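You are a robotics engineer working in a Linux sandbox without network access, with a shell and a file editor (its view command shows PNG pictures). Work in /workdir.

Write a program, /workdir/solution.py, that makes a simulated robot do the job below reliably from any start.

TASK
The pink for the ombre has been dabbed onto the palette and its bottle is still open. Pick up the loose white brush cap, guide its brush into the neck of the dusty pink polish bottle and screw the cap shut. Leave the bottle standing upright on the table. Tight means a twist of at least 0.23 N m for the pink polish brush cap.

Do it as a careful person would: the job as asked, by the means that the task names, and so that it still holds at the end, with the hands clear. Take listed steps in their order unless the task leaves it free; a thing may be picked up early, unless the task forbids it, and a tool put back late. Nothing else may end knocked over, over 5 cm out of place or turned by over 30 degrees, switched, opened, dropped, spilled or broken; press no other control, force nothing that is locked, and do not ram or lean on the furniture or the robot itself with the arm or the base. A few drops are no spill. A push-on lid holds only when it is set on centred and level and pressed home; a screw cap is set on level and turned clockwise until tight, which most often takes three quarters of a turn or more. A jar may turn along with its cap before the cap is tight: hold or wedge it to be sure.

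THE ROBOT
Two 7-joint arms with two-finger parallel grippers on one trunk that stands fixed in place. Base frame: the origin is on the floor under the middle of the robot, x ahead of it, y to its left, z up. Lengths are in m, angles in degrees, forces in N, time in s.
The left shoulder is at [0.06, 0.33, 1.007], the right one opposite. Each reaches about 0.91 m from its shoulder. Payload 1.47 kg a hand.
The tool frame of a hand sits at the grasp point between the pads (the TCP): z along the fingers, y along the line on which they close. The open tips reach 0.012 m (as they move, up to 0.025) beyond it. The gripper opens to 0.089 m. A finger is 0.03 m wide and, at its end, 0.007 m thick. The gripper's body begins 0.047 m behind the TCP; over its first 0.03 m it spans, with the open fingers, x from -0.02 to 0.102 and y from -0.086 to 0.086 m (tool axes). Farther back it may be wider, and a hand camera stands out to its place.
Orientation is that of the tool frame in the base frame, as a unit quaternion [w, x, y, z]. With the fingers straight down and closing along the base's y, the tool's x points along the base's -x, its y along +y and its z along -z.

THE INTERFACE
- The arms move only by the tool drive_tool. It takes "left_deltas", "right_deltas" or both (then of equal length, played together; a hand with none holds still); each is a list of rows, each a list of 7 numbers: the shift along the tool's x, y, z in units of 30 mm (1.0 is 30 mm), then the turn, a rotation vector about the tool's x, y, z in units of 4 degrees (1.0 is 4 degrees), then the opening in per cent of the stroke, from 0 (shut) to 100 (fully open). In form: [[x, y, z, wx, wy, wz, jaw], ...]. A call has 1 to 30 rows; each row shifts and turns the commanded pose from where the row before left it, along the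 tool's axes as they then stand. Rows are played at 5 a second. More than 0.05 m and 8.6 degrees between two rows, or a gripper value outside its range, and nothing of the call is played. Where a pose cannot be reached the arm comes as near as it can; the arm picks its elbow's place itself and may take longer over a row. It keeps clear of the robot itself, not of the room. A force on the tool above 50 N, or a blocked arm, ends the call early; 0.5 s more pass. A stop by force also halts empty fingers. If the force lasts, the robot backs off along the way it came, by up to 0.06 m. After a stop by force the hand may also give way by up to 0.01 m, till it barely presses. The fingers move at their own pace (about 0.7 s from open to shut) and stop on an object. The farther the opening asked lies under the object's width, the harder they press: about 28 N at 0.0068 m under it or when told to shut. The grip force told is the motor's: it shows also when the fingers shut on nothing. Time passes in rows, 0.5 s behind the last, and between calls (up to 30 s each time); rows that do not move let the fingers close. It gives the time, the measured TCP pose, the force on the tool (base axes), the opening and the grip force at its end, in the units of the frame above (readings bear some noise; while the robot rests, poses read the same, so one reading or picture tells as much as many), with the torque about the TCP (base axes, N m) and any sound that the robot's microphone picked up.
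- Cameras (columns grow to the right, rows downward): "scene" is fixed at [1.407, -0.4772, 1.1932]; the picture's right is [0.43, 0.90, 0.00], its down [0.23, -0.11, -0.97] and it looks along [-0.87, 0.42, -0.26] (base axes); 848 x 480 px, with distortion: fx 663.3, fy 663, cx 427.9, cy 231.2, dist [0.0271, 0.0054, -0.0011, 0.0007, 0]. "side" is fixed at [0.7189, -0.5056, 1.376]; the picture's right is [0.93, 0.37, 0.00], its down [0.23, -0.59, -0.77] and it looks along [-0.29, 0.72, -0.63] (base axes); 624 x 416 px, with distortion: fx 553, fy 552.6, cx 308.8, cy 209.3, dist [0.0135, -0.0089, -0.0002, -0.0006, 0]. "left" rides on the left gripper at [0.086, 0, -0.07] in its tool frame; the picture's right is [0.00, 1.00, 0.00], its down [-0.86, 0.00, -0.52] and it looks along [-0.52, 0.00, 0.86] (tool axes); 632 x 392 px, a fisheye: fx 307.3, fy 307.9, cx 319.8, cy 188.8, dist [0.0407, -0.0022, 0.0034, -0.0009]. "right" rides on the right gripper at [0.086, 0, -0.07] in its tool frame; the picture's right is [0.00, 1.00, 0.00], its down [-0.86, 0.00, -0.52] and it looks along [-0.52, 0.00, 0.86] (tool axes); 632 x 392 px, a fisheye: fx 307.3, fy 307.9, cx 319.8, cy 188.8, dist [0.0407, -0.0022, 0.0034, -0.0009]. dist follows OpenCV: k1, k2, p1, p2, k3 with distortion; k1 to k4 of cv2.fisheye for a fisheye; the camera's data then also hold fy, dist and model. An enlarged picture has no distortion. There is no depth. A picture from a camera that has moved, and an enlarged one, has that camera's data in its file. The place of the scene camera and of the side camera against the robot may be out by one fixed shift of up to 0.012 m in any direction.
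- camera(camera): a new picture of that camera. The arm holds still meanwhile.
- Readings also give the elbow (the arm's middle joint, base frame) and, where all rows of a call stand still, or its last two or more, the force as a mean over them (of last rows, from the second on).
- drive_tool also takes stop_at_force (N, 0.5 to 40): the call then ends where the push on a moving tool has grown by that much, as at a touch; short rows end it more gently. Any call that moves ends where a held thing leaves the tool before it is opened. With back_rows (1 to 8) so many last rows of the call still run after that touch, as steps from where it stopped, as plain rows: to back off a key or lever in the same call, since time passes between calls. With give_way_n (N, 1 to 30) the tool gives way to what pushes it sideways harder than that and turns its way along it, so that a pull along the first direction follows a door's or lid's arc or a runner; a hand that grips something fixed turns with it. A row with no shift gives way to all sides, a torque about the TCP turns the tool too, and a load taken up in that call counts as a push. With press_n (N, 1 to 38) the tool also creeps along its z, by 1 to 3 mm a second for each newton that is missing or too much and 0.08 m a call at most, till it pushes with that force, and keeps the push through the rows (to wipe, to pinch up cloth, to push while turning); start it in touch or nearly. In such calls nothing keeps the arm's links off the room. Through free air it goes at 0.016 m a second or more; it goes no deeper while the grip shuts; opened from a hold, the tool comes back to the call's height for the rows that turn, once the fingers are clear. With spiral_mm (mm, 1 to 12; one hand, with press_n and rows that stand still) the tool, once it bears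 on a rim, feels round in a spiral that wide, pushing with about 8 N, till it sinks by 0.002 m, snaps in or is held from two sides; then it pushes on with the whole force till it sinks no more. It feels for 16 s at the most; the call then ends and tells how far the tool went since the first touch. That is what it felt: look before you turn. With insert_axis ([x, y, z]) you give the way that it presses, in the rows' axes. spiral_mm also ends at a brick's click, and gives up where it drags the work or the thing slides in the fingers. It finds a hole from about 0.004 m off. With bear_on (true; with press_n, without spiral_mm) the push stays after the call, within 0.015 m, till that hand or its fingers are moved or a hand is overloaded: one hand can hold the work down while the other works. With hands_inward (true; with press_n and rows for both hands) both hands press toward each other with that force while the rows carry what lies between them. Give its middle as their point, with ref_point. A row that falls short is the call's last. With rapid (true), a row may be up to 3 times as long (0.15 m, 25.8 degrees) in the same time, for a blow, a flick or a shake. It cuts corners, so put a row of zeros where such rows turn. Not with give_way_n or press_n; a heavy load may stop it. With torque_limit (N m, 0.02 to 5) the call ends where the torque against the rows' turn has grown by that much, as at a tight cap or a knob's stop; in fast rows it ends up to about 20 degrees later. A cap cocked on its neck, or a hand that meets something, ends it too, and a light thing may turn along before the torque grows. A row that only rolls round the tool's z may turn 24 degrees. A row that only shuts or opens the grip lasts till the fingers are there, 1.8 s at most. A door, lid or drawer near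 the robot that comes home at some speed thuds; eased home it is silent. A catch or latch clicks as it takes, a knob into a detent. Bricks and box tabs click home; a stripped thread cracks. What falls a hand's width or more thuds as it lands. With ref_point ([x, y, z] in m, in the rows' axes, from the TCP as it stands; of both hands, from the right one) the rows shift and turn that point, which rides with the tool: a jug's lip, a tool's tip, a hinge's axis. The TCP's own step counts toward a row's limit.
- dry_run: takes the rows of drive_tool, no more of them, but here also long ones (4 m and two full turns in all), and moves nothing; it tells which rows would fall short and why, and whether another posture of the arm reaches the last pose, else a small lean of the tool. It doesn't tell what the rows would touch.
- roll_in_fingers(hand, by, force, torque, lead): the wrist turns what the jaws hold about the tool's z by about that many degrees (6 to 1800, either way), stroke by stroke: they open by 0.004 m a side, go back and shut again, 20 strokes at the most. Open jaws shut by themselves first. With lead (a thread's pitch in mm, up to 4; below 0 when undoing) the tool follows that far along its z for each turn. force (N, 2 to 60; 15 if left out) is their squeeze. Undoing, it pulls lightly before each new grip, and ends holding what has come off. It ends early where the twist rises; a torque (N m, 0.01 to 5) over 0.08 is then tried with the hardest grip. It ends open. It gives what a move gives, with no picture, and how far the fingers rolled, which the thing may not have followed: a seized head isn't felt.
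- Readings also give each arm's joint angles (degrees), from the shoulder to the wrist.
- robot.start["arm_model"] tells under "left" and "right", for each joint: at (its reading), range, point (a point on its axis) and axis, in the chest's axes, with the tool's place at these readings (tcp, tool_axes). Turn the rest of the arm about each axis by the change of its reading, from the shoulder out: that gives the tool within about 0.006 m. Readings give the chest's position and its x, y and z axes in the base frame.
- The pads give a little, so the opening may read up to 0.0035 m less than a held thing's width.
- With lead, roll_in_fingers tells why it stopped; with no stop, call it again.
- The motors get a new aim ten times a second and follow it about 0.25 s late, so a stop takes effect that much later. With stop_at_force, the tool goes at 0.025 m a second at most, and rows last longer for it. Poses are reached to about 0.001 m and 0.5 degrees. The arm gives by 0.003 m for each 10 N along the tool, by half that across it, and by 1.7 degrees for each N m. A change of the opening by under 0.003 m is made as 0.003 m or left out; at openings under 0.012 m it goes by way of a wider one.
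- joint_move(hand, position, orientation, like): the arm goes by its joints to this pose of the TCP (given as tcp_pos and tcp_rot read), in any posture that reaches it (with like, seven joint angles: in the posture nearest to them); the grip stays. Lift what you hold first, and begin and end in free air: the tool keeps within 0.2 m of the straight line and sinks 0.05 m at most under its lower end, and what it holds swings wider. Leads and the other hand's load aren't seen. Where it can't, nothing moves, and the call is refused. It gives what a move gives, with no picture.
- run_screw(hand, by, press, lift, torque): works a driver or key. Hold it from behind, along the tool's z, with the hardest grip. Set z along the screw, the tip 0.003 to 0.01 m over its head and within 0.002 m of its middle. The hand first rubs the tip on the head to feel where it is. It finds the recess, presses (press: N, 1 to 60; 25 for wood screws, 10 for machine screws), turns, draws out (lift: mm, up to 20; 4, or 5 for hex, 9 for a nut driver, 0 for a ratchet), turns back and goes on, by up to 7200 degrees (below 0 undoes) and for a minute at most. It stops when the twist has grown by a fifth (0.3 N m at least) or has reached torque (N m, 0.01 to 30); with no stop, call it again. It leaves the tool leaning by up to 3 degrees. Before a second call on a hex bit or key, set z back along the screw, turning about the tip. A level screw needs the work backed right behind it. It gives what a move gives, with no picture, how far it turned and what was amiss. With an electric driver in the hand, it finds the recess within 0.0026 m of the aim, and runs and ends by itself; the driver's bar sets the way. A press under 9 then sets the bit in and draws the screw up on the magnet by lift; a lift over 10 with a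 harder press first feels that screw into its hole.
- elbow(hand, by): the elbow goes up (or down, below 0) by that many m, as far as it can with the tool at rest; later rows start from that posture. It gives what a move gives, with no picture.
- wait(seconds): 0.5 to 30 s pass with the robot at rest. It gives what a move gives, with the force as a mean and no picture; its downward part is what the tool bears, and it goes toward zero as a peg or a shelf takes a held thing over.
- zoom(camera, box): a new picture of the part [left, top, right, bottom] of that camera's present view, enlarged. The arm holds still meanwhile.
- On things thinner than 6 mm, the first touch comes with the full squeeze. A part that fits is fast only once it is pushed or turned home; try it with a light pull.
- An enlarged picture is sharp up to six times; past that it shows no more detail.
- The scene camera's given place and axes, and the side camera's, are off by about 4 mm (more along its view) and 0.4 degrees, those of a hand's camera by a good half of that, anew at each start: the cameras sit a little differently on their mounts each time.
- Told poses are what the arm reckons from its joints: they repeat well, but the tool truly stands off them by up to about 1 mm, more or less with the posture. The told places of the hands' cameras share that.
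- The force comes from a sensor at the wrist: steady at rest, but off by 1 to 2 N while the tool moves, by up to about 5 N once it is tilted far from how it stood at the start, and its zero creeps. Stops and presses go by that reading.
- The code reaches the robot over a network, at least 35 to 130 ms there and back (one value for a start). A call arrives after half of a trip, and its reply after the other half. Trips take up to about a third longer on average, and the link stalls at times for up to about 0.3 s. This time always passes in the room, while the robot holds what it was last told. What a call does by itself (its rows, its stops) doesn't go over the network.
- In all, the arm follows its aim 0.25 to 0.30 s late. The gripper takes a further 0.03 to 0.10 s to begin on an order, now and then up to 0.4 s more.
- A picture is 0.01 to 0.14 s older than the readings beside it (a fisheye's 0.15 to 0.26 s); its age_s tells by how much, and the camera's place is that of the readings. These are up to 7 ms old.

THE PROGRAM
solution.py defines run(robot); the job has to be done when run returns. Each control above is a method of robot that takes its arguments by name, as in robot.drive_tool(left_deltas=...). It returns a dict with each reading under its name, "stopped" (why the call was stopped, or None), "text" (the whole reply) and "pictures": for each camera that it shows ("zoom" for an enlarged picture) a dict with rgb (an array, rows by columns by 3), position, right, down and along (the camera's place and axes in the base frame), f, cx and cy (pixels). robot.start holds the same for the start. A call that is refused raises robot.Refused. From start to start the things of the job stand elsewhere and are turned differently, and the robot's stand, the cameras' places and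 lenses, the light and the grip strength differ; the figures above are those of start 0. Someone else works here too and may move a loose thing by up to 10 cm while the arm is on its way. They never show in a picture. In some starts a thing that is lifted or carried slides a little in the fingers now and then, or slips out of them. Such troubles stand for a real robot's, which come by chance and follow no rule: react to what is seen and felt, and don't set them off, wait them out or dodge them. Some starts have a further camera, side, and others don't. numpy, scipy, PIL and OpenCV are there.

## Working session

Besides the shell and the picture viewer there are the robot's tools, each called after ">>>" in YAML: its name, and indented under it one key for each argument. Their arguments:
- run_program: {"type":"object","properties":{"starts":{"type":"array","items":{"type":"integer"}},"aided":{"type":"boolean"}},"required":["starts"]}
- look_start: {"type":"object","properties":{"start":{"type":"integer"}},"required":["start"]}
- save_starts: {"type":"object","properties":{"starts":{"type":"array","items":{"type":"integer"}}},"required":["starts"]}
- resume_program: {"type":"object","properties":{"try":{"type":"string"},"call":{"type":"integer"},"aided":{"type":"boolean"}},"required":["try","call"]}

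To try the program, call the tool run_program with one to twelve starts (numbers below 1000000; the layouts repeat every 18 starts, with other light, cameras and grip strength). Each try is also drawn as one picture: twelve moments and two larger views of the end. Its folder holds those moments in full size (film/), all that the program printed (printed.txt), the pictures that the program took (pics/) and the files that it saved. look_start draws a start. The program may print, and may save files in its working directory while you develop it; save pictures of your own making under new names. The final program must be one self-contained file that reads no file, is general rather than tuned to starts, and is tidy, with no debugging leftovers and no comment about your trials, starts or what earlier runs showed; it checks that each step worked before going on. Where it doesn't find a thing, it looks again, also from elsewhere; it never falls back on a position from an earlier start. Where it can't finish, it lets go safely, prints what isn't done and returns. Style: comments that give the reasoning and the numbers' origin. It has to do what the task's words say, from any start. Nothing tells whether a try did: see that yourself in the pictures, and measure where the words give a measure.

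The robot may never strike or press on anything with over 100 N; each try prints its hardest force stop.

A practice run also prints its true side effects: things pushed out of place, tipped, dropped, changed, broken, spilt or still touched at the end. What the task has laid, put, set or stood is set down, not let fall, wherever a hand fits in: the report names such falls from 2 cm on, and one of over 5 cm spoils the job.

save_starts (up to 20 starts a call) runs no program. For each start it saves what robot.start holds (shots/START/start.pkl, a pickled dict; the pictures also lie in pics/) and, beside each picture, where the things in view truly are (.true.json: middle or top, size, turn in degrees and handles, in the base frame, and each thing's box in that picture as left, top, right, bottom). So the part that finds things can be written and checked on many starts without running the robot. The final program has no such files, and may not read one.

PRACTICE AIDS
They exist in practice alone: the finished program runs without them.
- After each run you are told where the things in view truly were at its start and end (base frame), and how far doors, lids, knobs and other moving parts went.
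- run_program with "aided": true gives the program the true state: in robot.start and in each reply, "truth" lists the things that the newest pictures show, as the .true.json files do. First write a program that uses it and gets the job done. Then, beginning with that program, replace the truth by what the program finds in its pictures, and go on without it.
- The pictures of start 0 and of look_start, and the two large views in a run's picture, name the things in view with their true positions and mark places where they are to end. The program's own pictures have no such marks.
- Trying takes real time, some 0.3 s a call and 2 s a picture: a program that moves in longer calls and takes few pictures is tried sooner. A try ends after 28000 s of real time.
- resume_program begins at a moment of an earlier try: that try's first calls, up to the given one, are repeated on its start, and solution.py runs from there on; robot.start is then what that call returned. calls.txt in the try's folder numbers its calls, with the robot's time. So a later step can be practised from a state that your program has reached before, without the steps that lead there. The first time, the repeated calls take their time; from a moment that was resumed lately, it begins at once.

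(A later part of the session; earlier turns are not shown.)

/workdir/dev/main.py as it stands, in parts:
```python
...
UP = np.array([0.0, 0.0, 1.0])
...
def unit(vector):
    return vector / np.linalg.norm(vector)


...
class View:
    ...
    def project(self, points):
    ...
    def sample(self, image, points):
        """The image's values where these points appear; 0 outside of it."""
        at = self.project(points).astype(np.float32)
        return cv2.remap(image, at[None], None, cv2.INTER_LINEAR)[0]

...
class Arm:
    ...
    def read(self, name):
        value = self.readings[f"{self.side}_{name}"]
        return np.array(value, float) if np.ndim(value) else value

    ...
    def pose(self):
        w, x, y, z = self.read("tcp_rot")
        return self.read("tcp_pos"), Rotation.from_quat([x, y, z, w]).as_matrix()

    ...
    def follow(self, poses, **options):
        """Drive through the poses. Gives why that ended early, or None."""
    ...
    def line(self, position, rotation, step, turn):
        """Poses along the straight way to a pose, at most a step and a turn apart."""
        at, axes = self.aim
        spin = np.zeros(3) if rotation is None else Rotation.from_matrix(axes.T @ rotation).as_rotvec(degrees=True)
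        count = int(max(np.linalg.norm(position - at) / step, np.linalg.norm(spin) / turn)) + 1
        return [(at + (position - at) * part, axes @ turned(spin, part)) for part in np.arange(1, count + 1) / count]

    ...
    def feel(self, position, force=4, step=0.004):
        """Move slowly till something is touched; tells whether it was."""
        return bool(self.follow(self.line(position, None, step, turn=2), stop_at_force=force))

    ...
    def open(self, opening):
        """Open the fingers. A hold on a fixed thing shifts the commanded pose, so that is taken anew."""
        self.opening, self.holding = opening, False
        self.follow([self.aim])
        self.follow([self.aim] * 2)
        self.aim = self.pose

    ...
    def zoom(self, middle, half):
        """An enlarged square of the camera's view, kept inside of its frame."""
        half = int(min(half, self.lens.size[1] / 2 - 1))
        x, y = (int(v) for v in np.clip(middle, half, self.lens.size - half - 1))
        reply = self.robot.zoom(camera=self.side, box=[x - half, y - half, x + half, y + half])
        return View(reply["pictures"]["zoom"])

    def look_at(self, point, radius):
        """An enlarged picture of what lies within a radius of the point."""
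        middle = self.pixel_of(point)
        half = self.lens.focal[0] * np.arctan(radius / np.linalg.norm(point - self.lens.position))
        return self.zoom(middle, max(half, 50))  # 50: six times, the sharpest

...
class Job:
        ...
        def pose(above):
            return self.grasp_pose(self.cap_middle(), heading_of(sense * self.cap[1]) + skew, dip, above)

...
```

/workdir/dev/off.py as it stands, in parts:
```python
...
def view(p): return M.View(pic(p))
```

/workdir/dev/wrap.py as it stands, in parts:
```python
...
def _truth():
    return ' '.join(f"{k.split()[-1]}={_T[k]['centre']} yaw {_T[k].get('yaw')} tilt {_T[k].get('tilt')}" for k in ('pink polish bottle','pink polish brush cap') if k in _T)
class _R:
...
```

```bash
cd /workdir; for s in 17 13 2; do echo == $s; cat runs/015_start$s/printed.txt | head -70; done
```

```text
== 17
rim depth 0.0012683662248637942
rim depth after spiral 0.008168366224863811
twist 12.0 [0.029 0.128] [-1.1 -0.4  0.2] [ 1.4  0.3 -0.5]
twist 24.0 [0.01 0.21] [-1.6 -0.8 -0.1] [ 2.5  0.8 -1.2]
twist 27.0 [0.029 0.168] [-2.4 -1.2 -0.1] [ 2.9  1.4 -1.1]
twist 39.0 [0.018 0.226] [-3.3 -1.2  0. ] [ 4.7  1.8 -1.3]
twist 42.0 [0.033 0.2  ] [-3.1 -0.8  0.1] [ 4.1  1.9 -0.1]
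twist 45.0 [0.04  0.221] [-3.3 -0.8  0.7] [ 4.7  1.7 -1.5]
twist 48.0 [0.024 0.216] [-2.9 -1.   0.4] [ 4.5  1.6 -1.2]
twist 51.0 [ 0.011 -0.056] [ 0.6  0.9 -0.2] [-1.1 -1.6 -0.4]
twist 54.0 [ 0.024 -0.002] [-0.4  0.   0.1] [ 0.3 -0.1  0.2]
twist 57.0 [0.005 0.005] [-0.2 -0.1 -0.1] [ 0.2 -0.3 -0.3]
twist 60.0 [ 0.007 -0.005] [-0.8 -0.3 -0.1] [ 0.7  0.1 -0.5]
twist 72.0 [0.004 0.071] [-0.9 -0.6 -0.3] [ 1.5  0.8 -0.5]
twist 84.0 [-0.01   0.104] [-2.1 -0.8  0.1] [ 3.1  1.6 -0.3]
twist 96.0 [0.021 0.095] [-3.1 -0.3  0. ] [ 4.2  1.6 -0.6]
twist 108.0 [ 0.004 -0.013] [0.3 0.6 0.1] [-0.6 -0.7  0. ]
twist 120.0 [0.006 0.038] [-0.6 -0.7  0.2] [ 0.9  1.  -0.5]
twist 132.0 [0.006 0.084] [-2.1 -1.2  0.7] [ 3.3  1.5 -0.6]
twist 144.0 [0.029 0.07 ] [-2.8 -1.   0.4] [ 4.2  2.  -0.8]
twist 156.0 [0.021 0.01 ] [-0.5 -0.6  0.5] [ 0.9  0.4 -0.1]
twist 168.0 [0.001 0.059] [-2.2 -0.9  1.8] [ 2.6  1.  -0.4]
twist 180.0 [0.021 0.071] [-3.1 -1.   2.5] [ 3.5  1.7 -0.8]
twist 192.0 [0.024 0.135] [-3.4 -1.5  1.8] [ 4.9  2.4 -0.7]
twist 204.0 [-0.001  0.007] [-1.5 -0.8  0.1] [ 1.5  0.7 -0.1]
twist 216.0 [-0.001  0.077] [-1.8 -1.8  0.2] [ 2.5  2.1 -0.5]
twist 228.0 [0.012 0.11 ] [-3.5 -1.6  0.6] [ 4.4  2.5 -0.6]
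twist 240.0 [0.025 0.101] [-4.1 -1.7  0.8] [ 5.2  3.  -0.5]
twist 252.0 [0.029 0.03 ] [-2.2 -0.8  0.4] [ 2.5  1.  -0.3]
twist 264.0 [0.055 0.044] [-2.5 -0.9  0.3] [ 2.9  1.1 -0.2]
twist 276.0 [-0.003  0.076] [-3.8 -1.2  0.6] [ 4.6  1.9 -0.9]
twist 288.0 [0.024 0.124] [-4.2 -1.5  0.4] [ 5.6  2.5 -0.7]
twist 300.0 [0.001 0.04 ] [-1.9 -1.2  0. ] [ 1.9  0.9 -0.4]
twist 312.0 [-0.01   0.086] [-3.5 -1.6  0.9] [ 3.5  1.5 -0.2]
twist 324.0 [0.001 0.067] [-3.3 -2.   0.9] [ 3.8  2.2 -0.8]
twist 336.0 [0.036 0.101] [-4.  -1.5  0.8] [ 4.7  1.9 -0.6]
twist 348.0 [-0.023 -0.01 ] [-1.1 -1.2  0. ] [ 1.2  1.1 -0.3]
twist 360.0 [-0.004  0.078] [-3.1 -1.1  0.3] [ 3.6  1.6 -0.3]
twist 372.0 [0.003 0.07 ] [-3.3 -1.3  0.3] [ 4.   2.2 -0.7]
twist 384.0 [0.021 0.076] [-3.6 -1.2  1. ] [ 4.9  1.9 -0.6]
twist 396.0 [-0.014  0.036] [-0.5 -0.7 -0.1] [ 0.5  0.3 -0.4]
twist 408.0 [0.05  0.103] [-2.5 -1.4  0.3] [ 3.5  1.9 -0.4]
twist 420.0 [0.021 0.118] [-2.2 -1.7  0.3] [ 3.1  2.5 -0.4]
twist 432.0 [0.112 0.215] [-3.4 -1.1  1.6] [ 4.1  2.2 -0.7]
twist 435.0 [0.183 0.116] [ 0.2  0.1 -0.1] [-0.6  0.  -0.1]
twist 438.0 [0.216 0.16 ] [-0.3 -0.1  0. ] [0.2 0.2 0. ]
twist 441.0 [0.271 0.238] [-0.8  0.   0.2] [ 0.8  0.  -0.3]
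twist 444.0 [0.195 0.169] [-2.  -0.5  0.6] [1.9 0.6 0.1]
twist 447.0 [0.194 0.251] [-2.8 -0.8  0.5] [ 3.   1.1 -0.3]
twist 450.0 [0.295 0.289] [-2.5  0.5  0. ] [ 2.6  0.2 -0.3]
twist 453.0 [0.27  0.298] [-2.8  0.2  0.4] [ 3.1  0.2 -0.5]
twist 456.0 [0.337 0.371] [-2.2  0.3  0.1] [ 2.7  0.2 -0.3]
tight (np.float64(0.3538681528371608), 456.0)
final [0.5534 0.0295 0.7428]
== 13
rim depth 0.0015470385618482144
rim depth after spiral 0.008247038561848254
twist 12.0 [0.038 0.081] [-0.8  0.1  0. ] [ 2.2 -1.8 -0.8]
twist 24.0 [-0.002  0.112] [-0.7 -0.1  0. ] [ 1.9 -1.6 -0.8]
twist 36.0 [0.005 0.131] [-0.7 -0.4  0.1] [ 2.2 -0.6  0.8]
twist 48.0 [0.037 0.109] [-2.1  0.7  0. ] [ 3.  -1.1  1.7]
twist 60.0 [-0.022 -0.022] [-0.2 -0.6 -0.1] [ 1.2 -1.3 -0.7]
twist 72.0 [-0.001  0.067] [-1.  -0.6  0.2] [ 2.6 -0.9 -0.4]
twist 84.0 [-0.005  0.081] [-1.5 -0.4  0.9] [ 2.  -1.   0.1]
twist 96.0 [0.106 0.156] [-2.3 -0.4  1.2] [ 3.6 -0.6 -0.3]
twist 99.0 [ 0.008 -0.036] [ 0.5  0.1 -0.3] [ 0.7 -2.6 -0.6]
twist 102.0 [ 0.032 -0.024] [ 1.  -0.1 -0.4] [ 0.5 -1.9 -0.5]
twist 105.0 [-0.014 -0.067] [ 0.8 -0.7 -0.2] [ 0.1 -1.7 -0.3]
twist 108.0 [0.021 0.001] [ 0.5 -1.   0. ] [ 0.9 -1.  -0.3]
twist 120.0 [0.024 0.05 ] [-0.2 -0.8  0. ] [ 1.8 -0.8 -0.3]
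twist 132.0 [-0.009  0.026] [-1.  -1.5 -0.3] [ 2.1  0.  -0.2]
twist 144.0 [0.107 0.111] [-1.9 -0.6 -0.2] [ 2.9 -0.7 -0.4]
twist 147.0 [-0.037 -0.02 ] [-0.2 -1.4 -0.1] [ 1.7 -0.9 -0.5]
twist 150.0 [-0.03   0.012] [-0.5 -1.4  0. ] [ 2.   0.1 -0.5]
twist 153.0 [0.043 0.007] [-0.4 -1.1  0.3] [ 2.5 -0.4 -0.4]
twist 156.0 [-0.023  0.056] [-1.6 -1.6  0.1] [ 3.5 -0.2 -0.5]
twist 168.0 [-0.033  0.082] [-1.4 -1.8  0.1] [ 3.1  0.3 -0.3]
twist 180.0 [-0.062  0.032] [-2.2 -2.  -0.2] [ 3.2  0.4 -0.5]
twist 192.0 [0.145 0.209] [-2.9 -1.2  0.3] [ 4.2  0.1 -0.1]
twist 195.0 [-0.033 -0.043] [1.  0.1 0. ] [ 1.3 -1.8  1.5]
twist 198.0 [-0.04   0.015] [ 0.6 -0.2  0.2] [ 1.2 -2.2  2. ]
twist 201.0 [-0.012 -0.024] [ 0.5 -0.4  0.4] [ 1.5 -1.2  0.7]
twist 204.0 [-0.021 -0.008] [-0.3 -0.3  0.4] [ 2.5 -1.9 -0.1]
twist 216.0 [-0.002  0.004] [-1.  -0.9  0.2] [ 2.2 -1.2 -0.5]
twist 228.0 [-0.011  0.007] [-1.6 -1.2 -0.2] [2.3 0.  0.1]
twist 240.0 [0.025 0.042] [-2.  -1.2  0.1] [ 3.5  0.4 -0.2]
twist 252.0 [-0.001  0.012] [ 0.8 -0.7 -0.3] [ 1.1 -1.2 -0.4]
twist 264.0 [0.035 0.048] [-0.2 -1.1 -0.3] [ 2.3 -0.7 -0.5]
twist 276.0 [0.055 0.027] [-1.3 -0.9 -0.4] [ 2.7 -0.7 -0.7]
twist 288.0 [0.138 0.138] [-2.1 -0.6 -0.2] [ 3.6 -0.4 -0.4]
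twist 291.0 [0.005 0.001] [-0.1 -1.  -0.2] [ 1.5 -0.9 -0.6]
twist 294.0 [-0.004  0.03 ] [-1.  -0.9  0.3] [ 2.7 -0.9 -0.3]
twist 297.0 [-0.     0.026] [-0.4 -1.3 -0.5] [ 2.2 -0.5 -0.4]
twist 300.0 [-0.016  0.081] [-2.  -1.1  0. ] [ 3.7 -0.4 -0.5]
twist 312.0 [0.002 0.048] [-2.  -1.4 -0.1] [ 3.3 -0.2 -0.2]
twist 324.0 [0.002 0.089] [-2.6 -2.  -0.1] [4.  0.5 0.1]
twist 336.0 [0.148 0.188] [-2.7 -0.9  0.4] [ 4.1  0.2 -0.5]
twist 339.0 [-0.002  0.011] [ 1.2 -0.1 -0.1] [ 0.8 -1.5 -0.2]
twist 342.0 [-0.003 -0.008] [0.9 0.2 0. ] [ 0.9 -2.  -0.4]
twist 345.0 [-0.014  0.009] [0.9 0.1 0.4] [ 0.6 -1.9  0. ]
twist 348.0 [-0.028  0.012] [0.5 0.1 0.1] [ 0.6 -1.8 -0.4]
twist 360.0 [0.004 0.017] [ 0.3 -0.7 -0.1] [ 1.  -0.7 -0.5]
twist 372.0 [0.004 0.023] [-1.2 -1.2 -0.3] [ 2.5  0.  -0.6]
twist 384.0 [0.08  0.118] [-2.  -0.5 -0.2] [ 2.7 -0.8 -0.2]
twist 396.0 [0.025 0.041] [ 0.7 -0.3  0.1] [ 1.5 -1.2 -0.2]
twist 408.0 [-0.021  0.047] [-1.3 -1.  -0.1] [ 2.7 -0.3 -0.4]
twist 420.0 [-0.023  0.071] [-2.3 -1.1 -0.1] [ 3.5 -0.4 -0.2]
twist 432.0 [0.151 0.219] [-3.  -1.1  0.3] [ 4.1  0.  -0.1]
twist 435.0 [0.128 0.117] [2.  0.4 0. ] [-0.4 -2.3 -0.1]
twist 438.0 [0.162 0.157] [1.5 0.2 0.2] [ 0.  -1.8 -0.5]
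twist 441.0 [0.2   0.215] [ 0.8 -0.4  0.2] [ 0.9 -1.7 -0.4]
twist 444.0 [0.149 0.159] [ 1.2 -1.2 -0.3] [ 0.2 -0.8 -0.2]
twist 447.0 [0.232 0.216] [ 1.1 -0.6  0.1] [ 0.6 -0.7 -0.4]
twist 450.0 [0.193 0.264] [ 1.  -1.7 -0.1] [0.9 0.4 0.1]
twist 453.0 [0.226 0.295] [ 0.8 -1.   0.3] [ 0.5 -0.8 -0.4]
twist 456.0 [0.215 0.306] [ 0.7 -0.9  0.7] [ 0.5 -0.6 -0.3]
twist 459.0 [0.285 0.34 ] [ 0.8 -1.2  0.2] [ 0.7 -0.8  0.5]
twist 462.0 [0.272 0.345] [ 0.3 -0.7  0.7] [ 1.  -0.9 -0.5]
twist 465.0 [0.331 0.394] [ 0.2 -0.7  0.1] [ 1.5 -1.  -0.2]
tight (np.float64(0.3628075537980134), 465.0)
final [0.7857 0.1932 0.738 ]
== 2
rim depth 0.00017531739624807724
rim depth after spiral 0.0068753173962481165
twist 12.0 [ 0.028 -0.019] [0.6 0.9 0. ] [-0.8  0.1 -1. ]
twist 24.0 [ 0.043 -0.055] [0.3 0.7 0.1] [-1.1  1.  -0.8]
twist 36.0 [ 0.049 -0.066] [-0.4 -0.3  0.5] [ 0.2  2.  -1.5]
twist 48.0 [ 0.08  -0.099] [-0.3 -0.3  0.2] [ 0.4  1.9 -0.7]
twist 60.0 [-0.063  0.066] [-1.6 -0.5 -0.2] [ 1.   1.1 -0.9]
twist 72.0 [0.002 0.045] [-0.7 -1.1  0.5] [ 0.5  2.4 -0.8]
twist 84.0 [0.001 0.011] [-0.9 -0.9  0.5] [ 0.7  2.2 -0.6]
twist 96.0 [0.005 0.029] [-1.3 -1.2  0.4] [ 1.2  2.6 -0.4]
twist 108.0 [0.048 0.045] [0.6 0.6 0. ] [-0.7  0.9 -0.9]
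twist 120.0 [0.041 0.022] [0.2 0.2 0.1] [-0.1  1.1 -0.8]
twist 132.0 [ 0.02  -0.003] [-0.6 -0.2  0.2] [ 0.5  1.7 -0.8]
twist 144.0 [ 0.046 -0.011] [-0.8 -0.5 -0.3] [ 0.4  1.8 -0.7]
twist 156.0 [0.062 0.053] [0.3 1.2 0.1] [ 0.   0.2 -0.7]
twist 168.0 [0.034 0.035] [-0.1  0.7  0.1] [ 0.1  0.7 -0.8]
twist 180.0 [ 0.022 -0.049] [0.  0.2 0. ] [-0.4  1.6 -1. ]
twist 192.0 [ 0.052 -0.014] [-0.7 -0.1  0.4] [ 0.7  1.2 -0.8]
twist 204.0 [-0.012  0.006] [-0.1  1.   0.3] [ 0.   0.3 -0.8]
twist 216.0 [-0.012  0.018] [-0.1  1.1 -0.1] [ 0.2  0.4 -0.7]
twist 228.0 [-0.061 -0.067] [-0.4  0.2 -0.1] [ 0.1  1.1 -0.7]
twist 240.0 [ 0.023 -0.031] [-0.3  0.7 -0.1] [ 0.7  1.  -0.4]
twist 252.0 [-0.019  0.032] [1.8 1.3 0.1] [-2.2 -0.5 -1. ]
twist 264.0 [0.001 0.014] [ 1.8  1.4 -0.2] [-2.1 -0.3 -0.8]
twist 276.0 [-0.052  0.029] [0.8 1.1 0.1] [-1.2  0.3 -1. ]
twist 288.0 [-0.018 -0.024] [ 0.4  0.9 -0.2] [-0.7  0.6 -0.5]
twist 300.0 [0.044 0.032] [ 0.4  0.4 -0.3] [-0.5  1.2 -0.8]
twist 312.0 [0.05  0.007] [ 0.5 -0.4 -0.2] [-0.6  1.7 -0.7]
twist 324.0 [ 0.046 -0.002] [-0.8 -0.4  0.2] [ 1.1  2.2 -0.4]
twist 336.0 [0.066 0.06 ] [-1.7 -0.5  0.6] [ 1.7  2.  -0.4]
twist 348.0 [-0.026 -0.001] [-0.1  0.1  0.1] [ 0.4  0.8 -0.2]
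twist 360.0 [-0.001 -0.027] [-0.6  0.   0.7] [ 0.2  0.6 -0.4]
twist 372.0 [-0.038 -0.09 ] [-0.7 -0.7  0.2] [ 0.4  2.1 -0.3]
twist 384.0 [-0.047 -0.067] [-0.7 -0.7 -0.2] [0.6 2.6 0.6]
twist 396.0 [0.068 0.024] [0.9 1.5 0.1] [-1.  -0.2 -0.9]
twist 408.0 [0.036 0.048] [ 0.9  1.1 -0.4] [-0.8  0.2 -0.8]
twist 420.0 [-0.02   0.012] [0.8 0.5 0. ] [-1.1  0.3 -0.8]
twist 432.0 [0.234 0.164] [ 0.8  1.  -0.1] [-0.8  0.8 -0.5]
twist 435.0 [0.192 0.255] [-0.8  0.7 -0.1] [ 0.5  0.8 -0.7]
twist 438.0 [0.12  0.184] [-1.   0.7  0.2] [ 1.1  0.7 -0.9]
twist 441.0 [0.187 0.239] [-1.5  1.2  0.6] [ 1.5  0.4 -0.8]
twist 444.0 [0.228 0.303] [-1.7  1.6  0.2] [ 1.8  0.  -0.6]
twist 447.0 [0.265 0.3  ] [-1.   1.5  0.5] [ 0.6 -0.8 -0.3]
twist 450.0 [0.292 0.343] [-1.3  1.5  0.2] [ 1.7  0.1 -0.8]
twist 453.0 [0.358 0.366] [-1.2  2.3  1.3] [ 0.8 -0.3 -0.5]
tight (np.float64(0.3620837181050579), 453.0)
final [0.8049 0.0091 0.7481]
```

```bash
cd /workdir; sed -n 97,100p runs/015_start0/dev.log | cut -c130-700; ls runs/015_start0/film; awk '/> screw_cap/,0' runs/015_start0/dev.log | grep "n=2" | grep -v "g=0" | cut -c1-100; tail -22 runs/015_start0/dev.log | cut -c1-250
```

```text
ed in row 6 (right hand): the force on the tool changed by as much as was asked; the commanded pose now lies on the row's line, as far along as the tool got
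ight tool went since the first touch: [-0.0024, 0.0023, -0.0066] stopped in row 3 (right hand): it sank and bears again, or is held from two sides; the commanded pose is now the measured one

pped in row 3 (right hand): the force on the tool changed by as much as was asked; the commanded pose now lies on the row's line, as far along as the tool got
00_0s.png
01_26s.png
02_45s.png
03_72s.png
04_94s.png
05_111s.png
06_138s.png
07_163s.png
08_203s.png
09_252s.png
10_295s.png
11_349s.png
  #51 t=72.7 right n=2 p=[0.5681, 0.0892, 0.8333] F=[-2.7, -0.3, -1.4] w=0.0244 g=28.3 q=[ 175  -63 
  #61 t=84.7 right n=2 p=[0.5687, 0.0893, 0.8329] F=[-2.5, -1.2, -1.4] w=0.0244 g=28.3 q=[ 175  -64 
  #71 t=97.0 right n=2 p=[0.5681, 0.0897, 0.8324] F=[-3.3, -1.9, -0.8] w=0.024 g=27.8 q=[ 175  -65 -
  #81 t=108.2 right n=2 p=[0.5674, 0.0896, 0.832] F=[-3.0, -1.4, -0.8] w=0.0244 g=28.4 q=[ 174  -65 
  #94 t=122.5 right n=2 p=[0.5668, 0.0901, 0.8329] F=[-3.5, -1.5, -1.5] w=0.0236 g=28.0 q=[ 173  -65
  #107 t=136.2 right n=2 p=[0.5665, 0.0902, 0.8329] F=[-2.5, -1.0, -0.7] w=0.0244 g=27.6 q=[ 173  -6
  #121 t=151.1 right n=2 p=[0.5648, 0.0907, 0.8327] F=[-0.6, 0.6, -1.3] w=0.024 g=27.6 q=[ 173  -66 
  #135 t=166.2 right n=2 p=[0.5641, 0.0909, 0.8331] F=[0.3, 1.1, -1.7] w=0.0244 g=27.7 q=[ 172  -66 
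  #149 t=181.5 right n=2 p=[0.5634, 0.0909, 0.8336] F=[0.7, 1.4, -1.4] w=0.0244 g=27.7 q=[ 172  -66 
  #163 t=196.3 right n=2 p=[0.5624, 0.0908, 0.8335] F=[1.3, 1.3, -1.6] w=0.0244 g=27.8 q=[ 172  -66 
  #174 t=209.9 right n=2 p=[0.5614, 0.0896, 0.832] F=[2.7, 2.1, -1.5] w=0.0244 g=27.6 q=[ 172  -66 -
  #188 t=224.6 right n=2 p=[0.5613, 0.0891, 0.8322] F=[3.4, 2.2, -1.7] w=0.024 g=28.3 q=[ 172  -66 -
  #205 t=241.8 right n=2 p=[0.5611, 0.0893, 0.8322] F=[3.8, 3.4, -1.6] w=0.0236 g=28.1 q=[ 172  -66 
  #222 t=258.9 right n=2 p=[0.561, 0.0895, 0.8333] F=[4.0, 2.5, -1.5] w=0.024 g=27.8 q=[ 171  -67 -1
  #239 t=276.9 right n=2 p=[0.5603, 0.0899, 0.8329] F=[3.6, 2.9, -1.5] w=0.0236 g=27.9 q=[ 171  -66 
  #256 t=294.1 right n=2 p=[0.5611, 0.0907, 0.8329] F=[2.2, 2.2, -1.4] w=0.0236 g=28.1 q=[ 172  -67 
  #262 t=300.4 right n=2 p=[0.5517, 0.0865, 0.8323] F=[8.7, 3.5, -1.7] w=0.0236 g=27.7 q=[ 170  -44 
  #269 t=308.8 right n=2 p=[0.5612, 0.09, 0.8323] F=[2.7, 2.3, -1.4] w=0.024 g=27.9 q=[ 172  -67 -11
  #283 t=324.3 right n=2 p=[0.5596, 0.0902, 0.8322] F=[5.0, 4.0, -1.5] w=0.0236 g=28.1 q=[ 171  -67 
  #294 t=333.4 right n=1 p=[0.552, 0.0856, 0.8324] F=[10.7, 5.6, -1.6] w=0.0236 g=28.1 q=[ 167  -48 -127  111  -12   12  130]
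  #295 t=334.2 right n=1 p=[0.551, 0.0857, 0.8323] F=[11.1, 6.3, -1.5] w=0.0236 g=27.8 q=[ 168  -46 -129  113  -11   10  132]
  #296 t=335.1 right n=1 p=[0.5506, 0.0859, 0.832] F=[11.7, 4.9, -1.7] w=0.0236 g=27.8 q=[ 170  -44 -131  114  -10    7  135]
< screw_cap (np.float64(0.41807990798639666), 912.0) foot [0.5598 0.1002 0.7604]
> leave_cap
  #297 t=337.1 right n=1 p=[0.5528, 0.0866, 0.8321] F=[-2.7, -1.6, -1.0] w=0.0448 g=0.1 q=[ 170  -45 -130  114  -10    8  135]
  #298 t=338.1 right n=2 p=[0.553, 0.0867, 0.8324] F=[-2.5, -1.2, -1.0] w=0.0448 g=0.3 q=[ 170  -45 -130  114  -10    8  135]
  #299 t=339.7 right n=5 p=[0.5348, 0.0559, 0.8701] F=[-2.1, -0.2, -1.5] w=0.0448 g=0.1 q=[ 159  -38 -122  121   -8   10  134]
  #300 t=340.5 right n=1 p=[0.535, 0.0561, 0.8702] F=[-2.1, -0.3, -1.5] w=0.0448 g=0.1 q=[ 159  -38 -122  121   -7   10  134]
  #301 t=342.3 right n=6 p=[0.6098, -0.0486, 0.9212] F=[-1.8, 0.0, -1.5] w=0.0448 g=0.1 q=[ 142  -48 -112  103   -8   42  112]
  #302 t=343.0 right n=1 p=[0.6101, -0.049, 0.9208] F=[-2.1, -0.1, -1.5] w=0.0448 g=0.1 q=[ 142  -48 -112  103   -8   41  112]
< leave_cap None foot [0.5598 0.1002 0.7604]
> leave_bottle
  #303 t=344.0 left n=1 p=[0.5531, 0.1096, 0.7911] F=[-4.5, -1.1, 1.1] w=0.0604 g=0.1 q=[  37   28  -26  135  130   60 -154]
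  #304 t=345.0 left n=2 p=[0.553, 0.1097, 0.791] F=[-4.2, -1.6, 1.1] w=0.0604 g=0.0 q=[  37   28  -26  135  130   60 -154]
  #305 t=346.8 left n=6 p=[0.5242, 0.1503, 0.811] F=[-4.2, -1.4, 1.0] w=0.0604 g=0.0 q=[  35   20  -29  143  123   61 -155]
  #306 t=349.1 left n=8 p=[0.4601, 0.2412, 0.9488] F=[-4.2, -0.6, 0.9] w=0.0604 g=0.1 q=[  26  -23  -34  157   85   42 -131]
< leave_bottle None foot [0.5598 0.1002 0.7604]
> see_bottle 0.05
  #307 zoom left bottle=[0.56, 0.101, 0.787] yaw 34.0 tilt 0 cap=[0.56, 0.101, 0.803] yaw -77.0 tilt 0
< see_bottle [0.5584 0.0999 0.7477] foot [0.5598 0.1002 0.7604]
< do None foot [0.5598 0.1002 0.7604]
```

View /workdir/runs/015_start0/film.png

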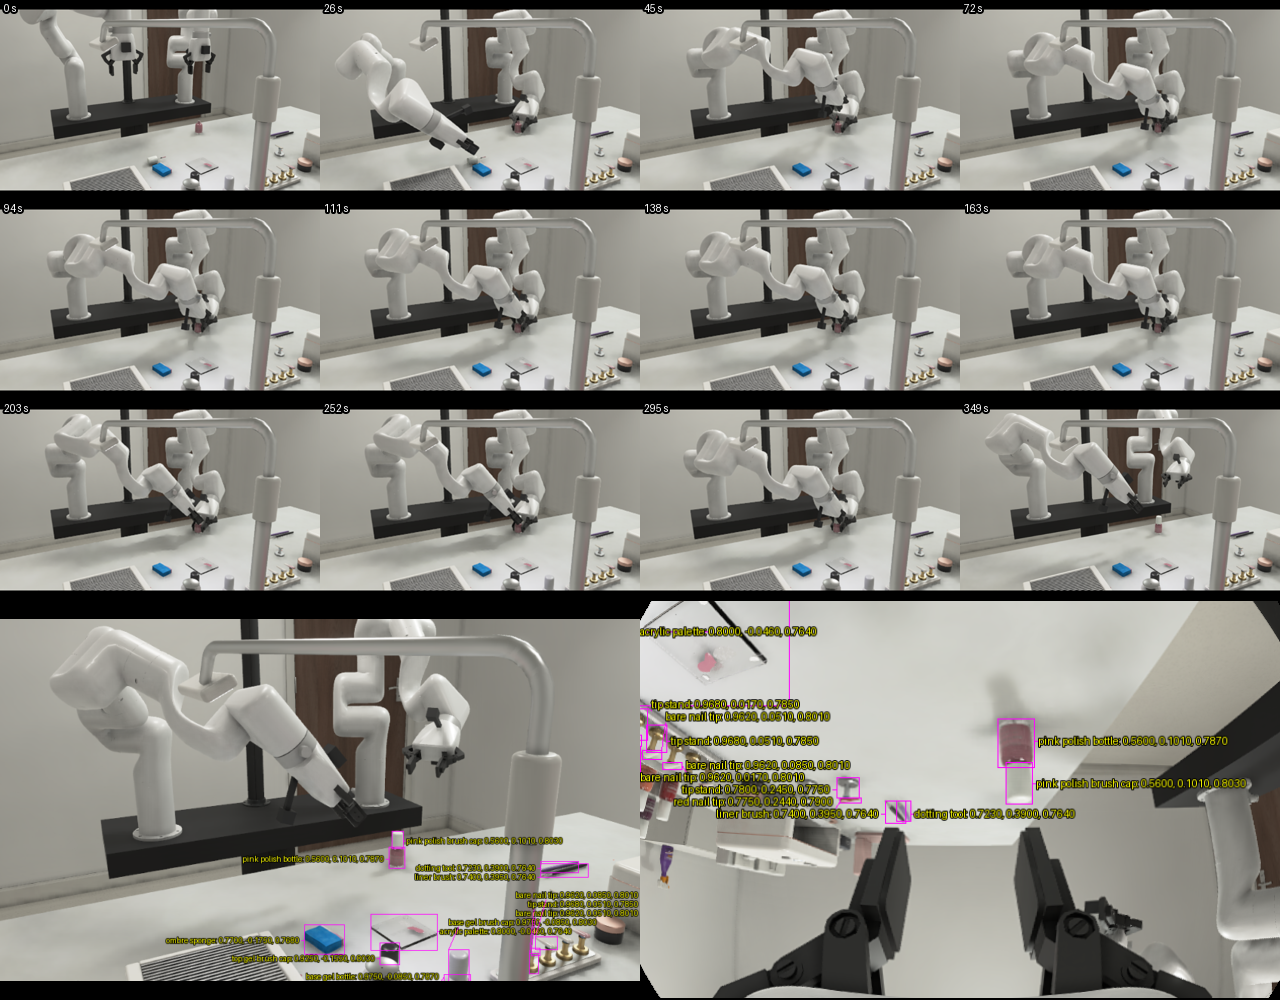

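```bash
cd /workdir; cat > dev/t2.py <<'EOF'

def run(robot):
    r=_R(robot)
    robot.start["pictures"]={k:robot.camera(camera=k)["pictures"][k] for k in ("left","right")}
    job=Job(r); job.foot=np.array([0.5598,0.1002,0.7604])
    L,R=job.left,job.right
    L.opening=R.opening=0.0; L.holding=R.holding=True
    def look(n):
        v=L.look_at(job.foot+0.05*UP,0.05); print(n,_truth(),R.pose[0],R.read("ft_force"),L.read("ft_force"))
    look('after spiral')
    R.feel(R.aim[0]+0.057*UP,force=5)
    look('after pull')
    R.follow([R.aim]*3)
    look('still')
    R.open(0.036)
    look('open')
EOF
cat dev/main.py dev/wrap.py dev/t2.py > solution.py; sed -n 38,44p runs/015_start0/calls.txt | cut -c1-150
```

```text
38 48.1 s drive_tool
39 48.9 s drive_tool
40 51.4 s drive_tool
41 53.3 s drive_tool
42 60.2 s drive_tool
43 61.3 s drive_tool
44 62.5 s drive_tool
```

>>> resume_program:
  try: "015_start0"
  call: 40
  aided: true

```text
start 0: the program ran to its end; ended at 59 s after 10 calls; force stops 0; side effects: pink polish is still touched; picture: runs/016_start0/film.png
truly, at the start (base frame, m): pink polish bottle middle [0.561, 0.102, 0.787], turned 25.0 degrees; pink polish brush cap middle [0.71, -0.165, 0.772], turned 90.0 degrees; red nail tip middle [0.775, 0.244, 0.79], turned -170.0 degrees; ombre sponge middle [0.77, -0.175, 0.768]; tip stand middle [0.78, 0.245, 0.775], turned -170.0 degrees; dotting tool middle [0.723, 0.39, 0.764], turned 179.0 degrees
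truly, at the end (base frame, m): pink polish bottle middle [0.56, 0.101, 0.788], turned 26.0 degrees; pink polish brush cap middle [0.559, 0.101, 0.811], turned 124.0 degrees; red nail tip middle [0.775, 0.244, 0.79], turned -170.0 degrees; tip stand middle [0.78, 0.245, 0.775], turned -170.0 degrees; acrylic palette middle [0.8, -0.046, 0.764], turned -82.0 degrees; bare nail tip middle [0.845, 0.25, 0.79], turned 175.0 degrees; tip stand middle [0.85, 0.25, 0.775], turned 175.0 degrees; dotting tool middle [0.723, 0.39, 0.764], turned 179.0 degrees; liner brush middle [0.74, 0.395, 0.764], turned -178.0 degrees; ombre sponge middle [0.77, -0.175, 0.768]; bare nail tip middle [0.962, 0.085, 0.801], turned -179.0 degrees; bare nail tip middle [0.962, 0.051, 0.801], turned -177.0 degrees; bare nail tip middle [0.962, 0.119, 0.801], turned 178.0 degrees; bare nail tip middle [0.962, 0.017, 0.801], turned 175.0 degrees; ombre nail tip middle [0.963, 0.152, 0.801], turned -176.0 degrees; tip stand middle [0.968, 0.119, 0.785], turned 178.0 degrees
truly, parts that move: filter drawer slides from 0 (shut) to 132 (open) mm: -0 at the start, -0 to -0 on the way, -0 at the end; collector switch slides from 0 (shut) to 16 (open) mm: 0 at the start, 0 to 0 on the way, 0 at the end; pump dish slides from 0 (shut) to 6 (open) mm: -0 at the start, -0 to -0 on the way, -0 at the end
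after spiral bottle=[0.56, 0.101, 0.788] yaw 26.0 tilt 1 cap=[0.56, 0.099, 0.814] yaw 124.0 tilt 1 [0.5698 0.0849 0.843 ] [-1.3 -0.2 -1.3] [-4.1 -1.3  1.5]
after pull bottle=[0.56, 0.101, 0.788] yaw 26.0 tilt 1 cap=[0.561, 0.099, 0.872] yaw 124.0 tilt 1 [0.5703 0.0843 0.9011] [-1.2 -0.5 -1.8] [-4.1 -1.6  1.7]
still bottle=[0.56, 0.101, 0.788] yaw 26.0 tilt 1 cap=[0.56, 0.099, 0.872] yaw 124.0 tilt 1 [0.5698 0.0846 0.9008] [-1.3 -0.3 -1.8] [-4.2 -1.4  1.9]
open bottle=[0.56, 0.101, 0.788] yaw 26.0 tilt 1 cap=[0.559, 0.101, 0.811] yaw 124.0 tilt 19 [0.5698 0.0846 0.9008] [-1.3 -0.2 -1.8] [-4.2 -1.3  1.8]
```

>>> resume_program:
  try: "015_start0"
  call: 42
  aided: true

```text
start 0: the program ran to its end; ended at 65 s after 10 calls; force stops 0; side effects: pink polish is still touched; picture: runs/017_start0/film.png
truly, at the start (base frame, m): pink polish bottle middle [0.561, 0.102, 0.787], turned 25.0 degrees; pink polish brush cap middle [0.71, -0.165, 0.772], turned 90.0 degrees; red nail tip middle [0.775, 0.244, 0.79], turned -170.0 degrees; ombre sponge middle [0.77, -0.175, 0.768]; tip stand middle [0.78, 0.245, 0.775], turned -170.0 degrees; dotting tool middle [0.723, 0.39, 0.764], turned 179.0 degrees
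truly, at the end (base frame, m): pink polish bottle middle [0.56, 0.1, 0.789], turned 27.0 degrees; pink polish brush cap middle [0.559, 0.101, 0.808], turned 124.0 degrees; red nail tip middle [0.775, 0.244, 0.79], turned -170.0 degrees; tip stand middle [0.78, 0.245, 0.775], turned -170.0 degrees; acrylic palette middle [0.8, -0.046, 0.764], turned -82.0 degrees; bare nail tip middle [0.845, 0.25, 0.79], turned 175.0 degrees; tip stand middle [0.85, 0.25, 0.775], turned 175.0 degrees; dotting tool middle [0.723, 0.39, 0.764], turned 179.0 degrees; ombre sponge middle [0.77, -0.175, 0.768]; liner brush middle [0.74, 0.395, 0.764], turned -178.0 degrees; bare nail tip middle [0.962, 0.085, 0.801], turned -179.0 degrees; bare nail tip middle [0.962, 0.119, 0.801], turned 178.0 degrees; bare nail tip middle [0.962, 0.051, 0.801], turned -177.0 degrees; ombre nail tip middle [0.963, 0.152, 0.801], turned -176.0 degrees; tip stand middle [0.968, 0.085, 0.785], turned -179.0 degrees; bare nail tip middle [0.962, 0.017, 0.801], turned 175.0 degrees
after spiral bottle=[0.559, 0.101, 0.788] yaw 27.0 tilt 1 cap=[0.559, 0.101, 0.806] yaw 124.0 tilt 1 [0.5679 0.0873 0.8349] [-0.7 -0.9 -0.9] [-4.6 -0.5  1.5]
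after pull bottle=[0.56, 0.101, 0.79] yaw 27.0 tilt 1 cap=[0.56, 0.101, 0.808] yaw 124.0 tilt 1 [0.5688 0.0868 0.8373] [-0.8 -1.3 -2.3] [-4.5 -0.5  1.2]
still bottle=[0.56, 0.101, 0.79] yaw 27.0 tilt 1 cap=[0.559, 0.101, 0.808] yaw 124.0 tilt 1 [0.5685 0.087  0.8371] [-1.2 -1.5 -2.4] [-4.1 -0.1  1.8]
open bottle=[0.56, 0.1, 0.789] yaw 27.0 tilt 1 cap=[0.559, 0.101, 0.808] yaw 124.0 tilt 1 [0.5685 0.087  0.8371] [-1.3 -0.3 -1.6] [-4.3 -1.2  1. ]
```

```bash
cd /workdir; ls runs/015_start0/pics | grep png; sed -n 62,91p runs/015_start0/dev.log | cut -c1-220; cat dev/off.py; cat dev/mont.py
```

```text
000_left.png
000_right.png
000_scene.png
000_side.png
004_zoom.png
006_zoom.png
011_zoom.png
015_zoom.png
018_zoom.png
022_zoom.png
025_zoom.png
035_zoom.png
037_zoom.png
038_zoom.png
041_zoom.png
042_zoom.png
348_zoom.png
  #25 t=35.7 right n=13 p=[0.6195, -0.0505, 0.8589] F=[-1.8, -0.8, -2.3] w=0.0236 g=28.6 q=[ 160  -40 -137  103   29   38   -9]
  #26 t=38.9 right n=13 p=[0.6193, -0.0499, 0.8592] F=[-1.9, -0.4, -2.0] w=0.0236 g=27.7 q=[ 161  -39 -137  102   21   38   89]
< roll_hand None foot [0.5598 0.1002 0.7604]
< take_cap None foot [0.5598 0.1002 0.7604]
> find_mouth
  #27 zoom left bottle=[0.56, 0.1, 0.788] yaw 26.0 tilt 1 cap=[0.619, -0.034, 0.83] yaw 90.0 tilt 2
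mouth_in -> [0.5579 0.1001 0.8154]
< find_mouth [0.5579 0.1001 0.8154] foot [0.5598 0.1002 0.7604]
> insert_brush [0.5579 0.1001 0.8154]
> aim_brush [0.5579 0.1001 0.8154]
  #28 t=42.0 right n=6 p=[0.5678, 0.063, 0.8876] F=[-1.7, -0.3, -1.7] w=0.0236 g=27.7 q=[ 170  -34 -132  112   17   17  115]
> look_at_brush
  #29 zoom left bottle=[0.56, 0.101, 0.788] yaw 26.0 tilt 1 cap=[0.572, 0.079, 0.858] yaw 76.0 tilt 1
  #30 zoom right bottle=[0.56, 0.101, 0.788] yaw 26.0 tilt 1 cap=[0.572, 0.078, 0.858] yaw 76.0 tilt 2
held_brush_in -> (array([0.5698, 0.0776, 0.8288]), array([-0.0391, -0.0237, -0.999 ]))
held_brush_in -> (array([0.5719, 0.0782, 0.8262]), array([-0.0085, -0.0033, -1.    ]))
neck_in -> [0.5598 0.1002 0.8104]
< look_at_brush  foot [0.5598 0.1002 0.7604]
reckon -> (array([ 0.0281, -0.    ,  0.0559]), array([ 0.6839, -0.0007,  0.7296]), array([0.5589, 0.0996, 0.815 ]), np.float64(0.4728017199326282))
  #31 t=45.0 right n=7 p=[0.5768, 0.0715, 0.8935] F=[-1.4, -0.2, -1.7] w=0.0236 g=28.1 q=[ 174  -58 -128   70    1   69   86]
> look_at_brush
  #32 zoom left bottle=[0.56, 0.101, 0.788] yaw 26.0 tilt 1 cap=[0.567, 0.086, 0.865] yaw 124.0 tilt 2
  #33 zoom right bottle=[0.56, 0.101, 0.788] yaw 26.0 tilt 1 cap=[0.567, 0.086, 0.865] yaw 124.0 tilt 2
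held_brush_in -> (array([0.5654, 0.0851, 0.8335]), array([-0.0113, -0.0086, -0.9999]))
held_brush_in -> (array([0.567 , 0.0862, 0.8339]), array([-0.0073, -0.0061, -1.    ]))
neck_in -> [0.5601 0.1004 0.8104]
< look_at_brush  foot [0.5598 0.1002 0.7604]
reckon -> (array([ 0.0272, -0.0002,  0.057 ]), array([0.6805, 0.0041, 0.7327]), array([0.5595, 0.1006, 0.815 ]), np.float64(1.2482025216823538))
< aim_brush [0.5595 0.1006 0.815 ] foot [0.5598 0.1002 0.7604]
> set_cap_on [0.5595 0.1006 0.815 ]
import sys,json,glob,numpy as np
sys.path.insert(0,'/workdir/dev')
from PIL import Image
import main as M
np.set_printoptions(suppress=True,precision=4,linewidth=200)
def pic(p):
    d=json.load(open(p.replace('.png','.json'))); d['rgb']=np.array(Image.open(p).convert('RGB')); return d
def view(p): return M.View(pic(p))
import sys
from PIL import Image
out=sys.argv[1]; cols=int(sys.argv[2]); h=int(sys.argv[3]); fs=sys.argv[4:]
ims=[Image.open(f).convert('RGB') for f in fs]
ims=[i.resize((int(i.width*h/i.height),h),Image.LANCZOS) for i in ims]
rows=[ims[i:i+cols] for i in range(0,len(ims),cols)]
W=max(sum(i.width for i in r) for r in rows)
m=Image.new('RGB',(W,h*len(rows)))
for k,r in enumerate(rows):
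    x=0
    for i in r: m.paste(i,(x,k*h)); x+=i.width
m.save(out)
```

```bash
cd /workdir; P=runs/015_start0/pics; python3 dev/mont.py /tmp/m.png 3 500 $P/035_zoom.png $P/037_zoom.png $P/038_zoom.png $P/041_zoom.png $P/042_zoom.png $P/348_zoom.png
```

```text
(no output)
```

View /tmp/m.png

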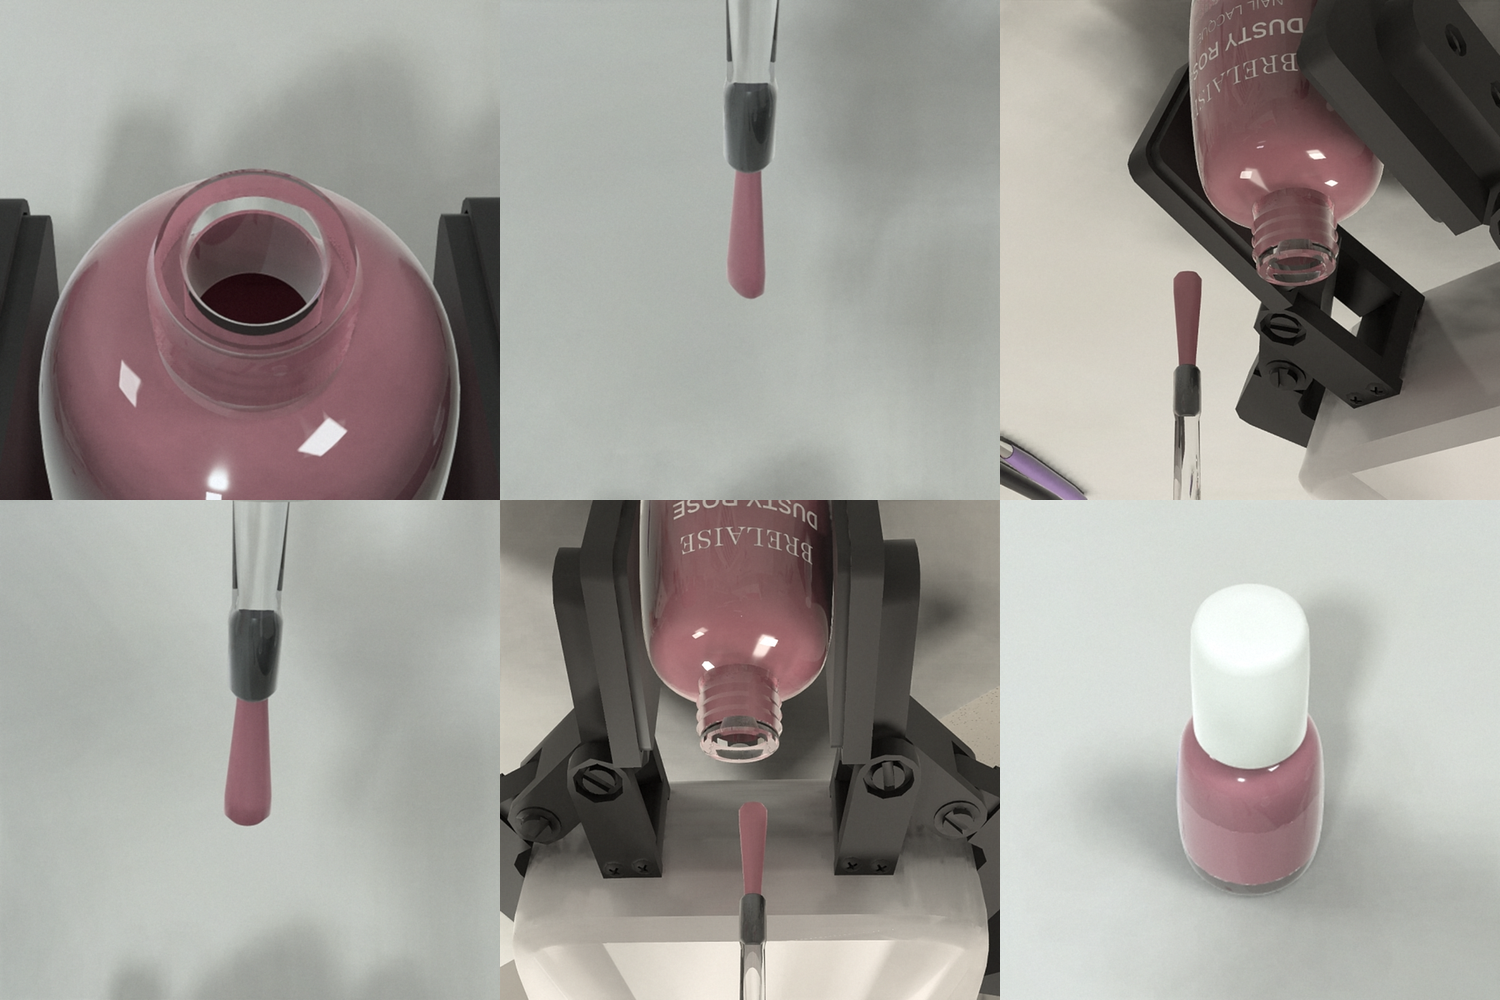

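```bash
cd /workdir; cat > /tmp/lip.py <<'EOF'
exec(open('/workdir/dev/off.py').read())
import re,cv2
import matplotlib; matplotlib.use('Agg')
import matplotlib.pyplot as plt
UP=M.UP
fig,ax=plt.subplots(4,5,figsize=(18,11)); ax=ax.ravel(); k=0; crops=[]
for run in sorted(glob.glob('/workdir/runs/01[15]_*')):
    log=open(run+'/dev.log').read()
    necks=[np.array(eval('['+','.join(m.split())+']')) for m in re.findall(r'neck_in -> \[(.*?)\]',log)]
    vs=[]
    for p in sorted(glob.glob(run+'/pics/*zoom.png')):
        v=view(p)
        if v.axes[1][2]>0.5: vs.append((p,v))
    for (p,v),n in zip(vs,necks):
        foot=n-0.05*UP; away=M.unit((n-v.position)*[1,1,0]); side=np.cross(away,UP)
        s=np.arange(-0.008,0.008,0.0001)
        pr=np.mean([v.sample(v.redness,foot+0.055*UP+0.0062*away+np.outer(s,UP)+a*side) for a in (-0.001,0,0.001)],axis=0)
        if k<20: ax[k].plot(s*1000,pr); ax[k].set_title(p[14:]); ax[k].grid(); k+=1
        c=v.project(foot+0.055*UP)[0].astype(int); im=np.array(Image.open(p).convert('RGB'))
        crops.append(cv2.resize(im[max(c[1]-80,0):c[1]+80,max(c[0]-80,0):c[0]+80],(300,300),interpolation=cv2.INTER_CUBIC))
plt.tight_layout(); plt.savefig('/tmp/lip.png',dpi=70)
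while len(crops)%5: crops.append(crops[0]*0)
Image.fromarray(np.vstack([np.hstack(crops[i:i+5]) for i in range(0,len(crops),5)])).save('/tmp/lipc.png')
EOF
python3 /tmp/lip.py
```

```text
Traceback (most recent call last):
  File "/tmp/lip.py", line 3, in <module>
    import matplotlib; matplotlib.use('Agg')
    ^^^^^^^^^^^^^^^^^
ModuleNotFoundError: No module named 'matplotlib'
```

View /tmp/lip.png

```text
The path /tmp/lip.png does not exist. Please provide a valid path.
```

View /tmp/lipc.png

```text
The path /tmp/lipc.png does not exist. Please provide a valid path.
```

```bash
cd /workdir; cat > /tmp/lip.py <<'EOF'
exec(open('/workdir/dev/off.py').read())
import re,cv2
UP=M.UP
crops=[]
for run in sorted(glob.glob('/workdir/runs/01[15]_*')):
    log=open(run+'/dev.log').read()
    necks=[np.array(eval('['+','.join(m.split())+']')) for m in re.findall(r'neck_in -> \[(.*?)\]',log)]
    vs=[]
    for p in sorted(glob.glob(run+'/pics/*zoom.png')):
        v=view(p)
        if v.axes[1][2]>0.5: vs.append((p,v))
    for (p,v),n in zip(vs,necks):
        foot=n-0.05*UP; away=M.unit((n-v.position)*[1,1,0]); side=np.cross(away,UP)
        s=np.arange(-0.008,0.008,0.0001)
        pr=np.mean([v.sample(v.redness,foot+0.055*UP+0.0062*away+np.outer(s,UP)+a*side) for a in (-0.001,0,0.001)],axis=0)
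        top=s[np.nonzero(pr>0.05)[0].max()]
        print(p[14:],round(top*1000,1),np.round(pr[::6]*100).astype(int))
        c=v.project(foot+0.055*UP)[0].astype(int); im=np.array(Image.open(p).convert('RGB'))
        q=v.project(foot+(0.055+top)*UP+0.0062*away)[0].astype(int); cv2.line(im,(q[0]-20,q[1]),(q[0]-8,q[1]),(0,255,0),1)
        crops.append(cv2.resize(im[max(c[1]-80,0):c[1]+80,max(c[0]-80,0):c[0]+80],(300,300),interpolation=cv2.INTER_CUBIC))
while len(crops)%5: crops.append(crops[0]*0)
Image.fromarray(np.vstack([np.hstack(crops[i:i+5]) for i in range(0,len(crops),5)])).save('/tmp/lipc.png')
EOF
python3 /tmp/lip.py
```

```text
015_start0/pics/038_zoom.png 0.1 [ 4  5  7 10 13 16 16 11  2 12  3  1  4  9  2  1  2  2  2  2  1  2  1  2  1  1  1]
015_start0/pics/042_zoom.png -2.8 [15  5  2  2  4 10 12 13 13  2  0  1 -1  0  2  0 -1 -1 -1 -1 -1  0 -1 -1 -1 -1  0]
015_start13/pics/050_zoom.png -1.3 [ 9 11 12 14 14  5  4 10  1  1  8  7  0  1  1  1  1  1  1  1  1  0  0  1  0  1  1]
015_start13/pics/053_zoom.png -4.6 [ 3  8 12 12 12 12  2  0  2  1  0  2  2  0 -1  0 -1 -1 -1 -1 -1  0  0  0  0  0  0]
015_start17/pics/038_zoom.png -0.2 [ 5  6  9 13 15 15 13  2  9  6  1  1  9  6  0  1  1  1  2  1  1  1  1  1  1  1  0]
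015_start17/pics/041_zoom.png 7.9 [ 6 10 12 11 11 12 13  5 -1  1  1 -1  1  2  0 -1 -1 -2 -1 -1 -2 -1 -1 -1  3  5  7]Traceback (most recent call last):
  File "/tmp/lip.py", line 16, in <module>
    top=s[np.nonzero(pr>0.05)[0].max()]
          ~~~~~~~~~~~~~~~~~~~~~~~~~~^^
    return umr_maximum(a, axis, None, out, keepdims, initial, where)
ValueError: zero-size array to reduction operation maximum which has no identity
```

View /tmp/lipc.png

```text
The path /tmp/lipc.png does not exist. Please provide a valid path.
```

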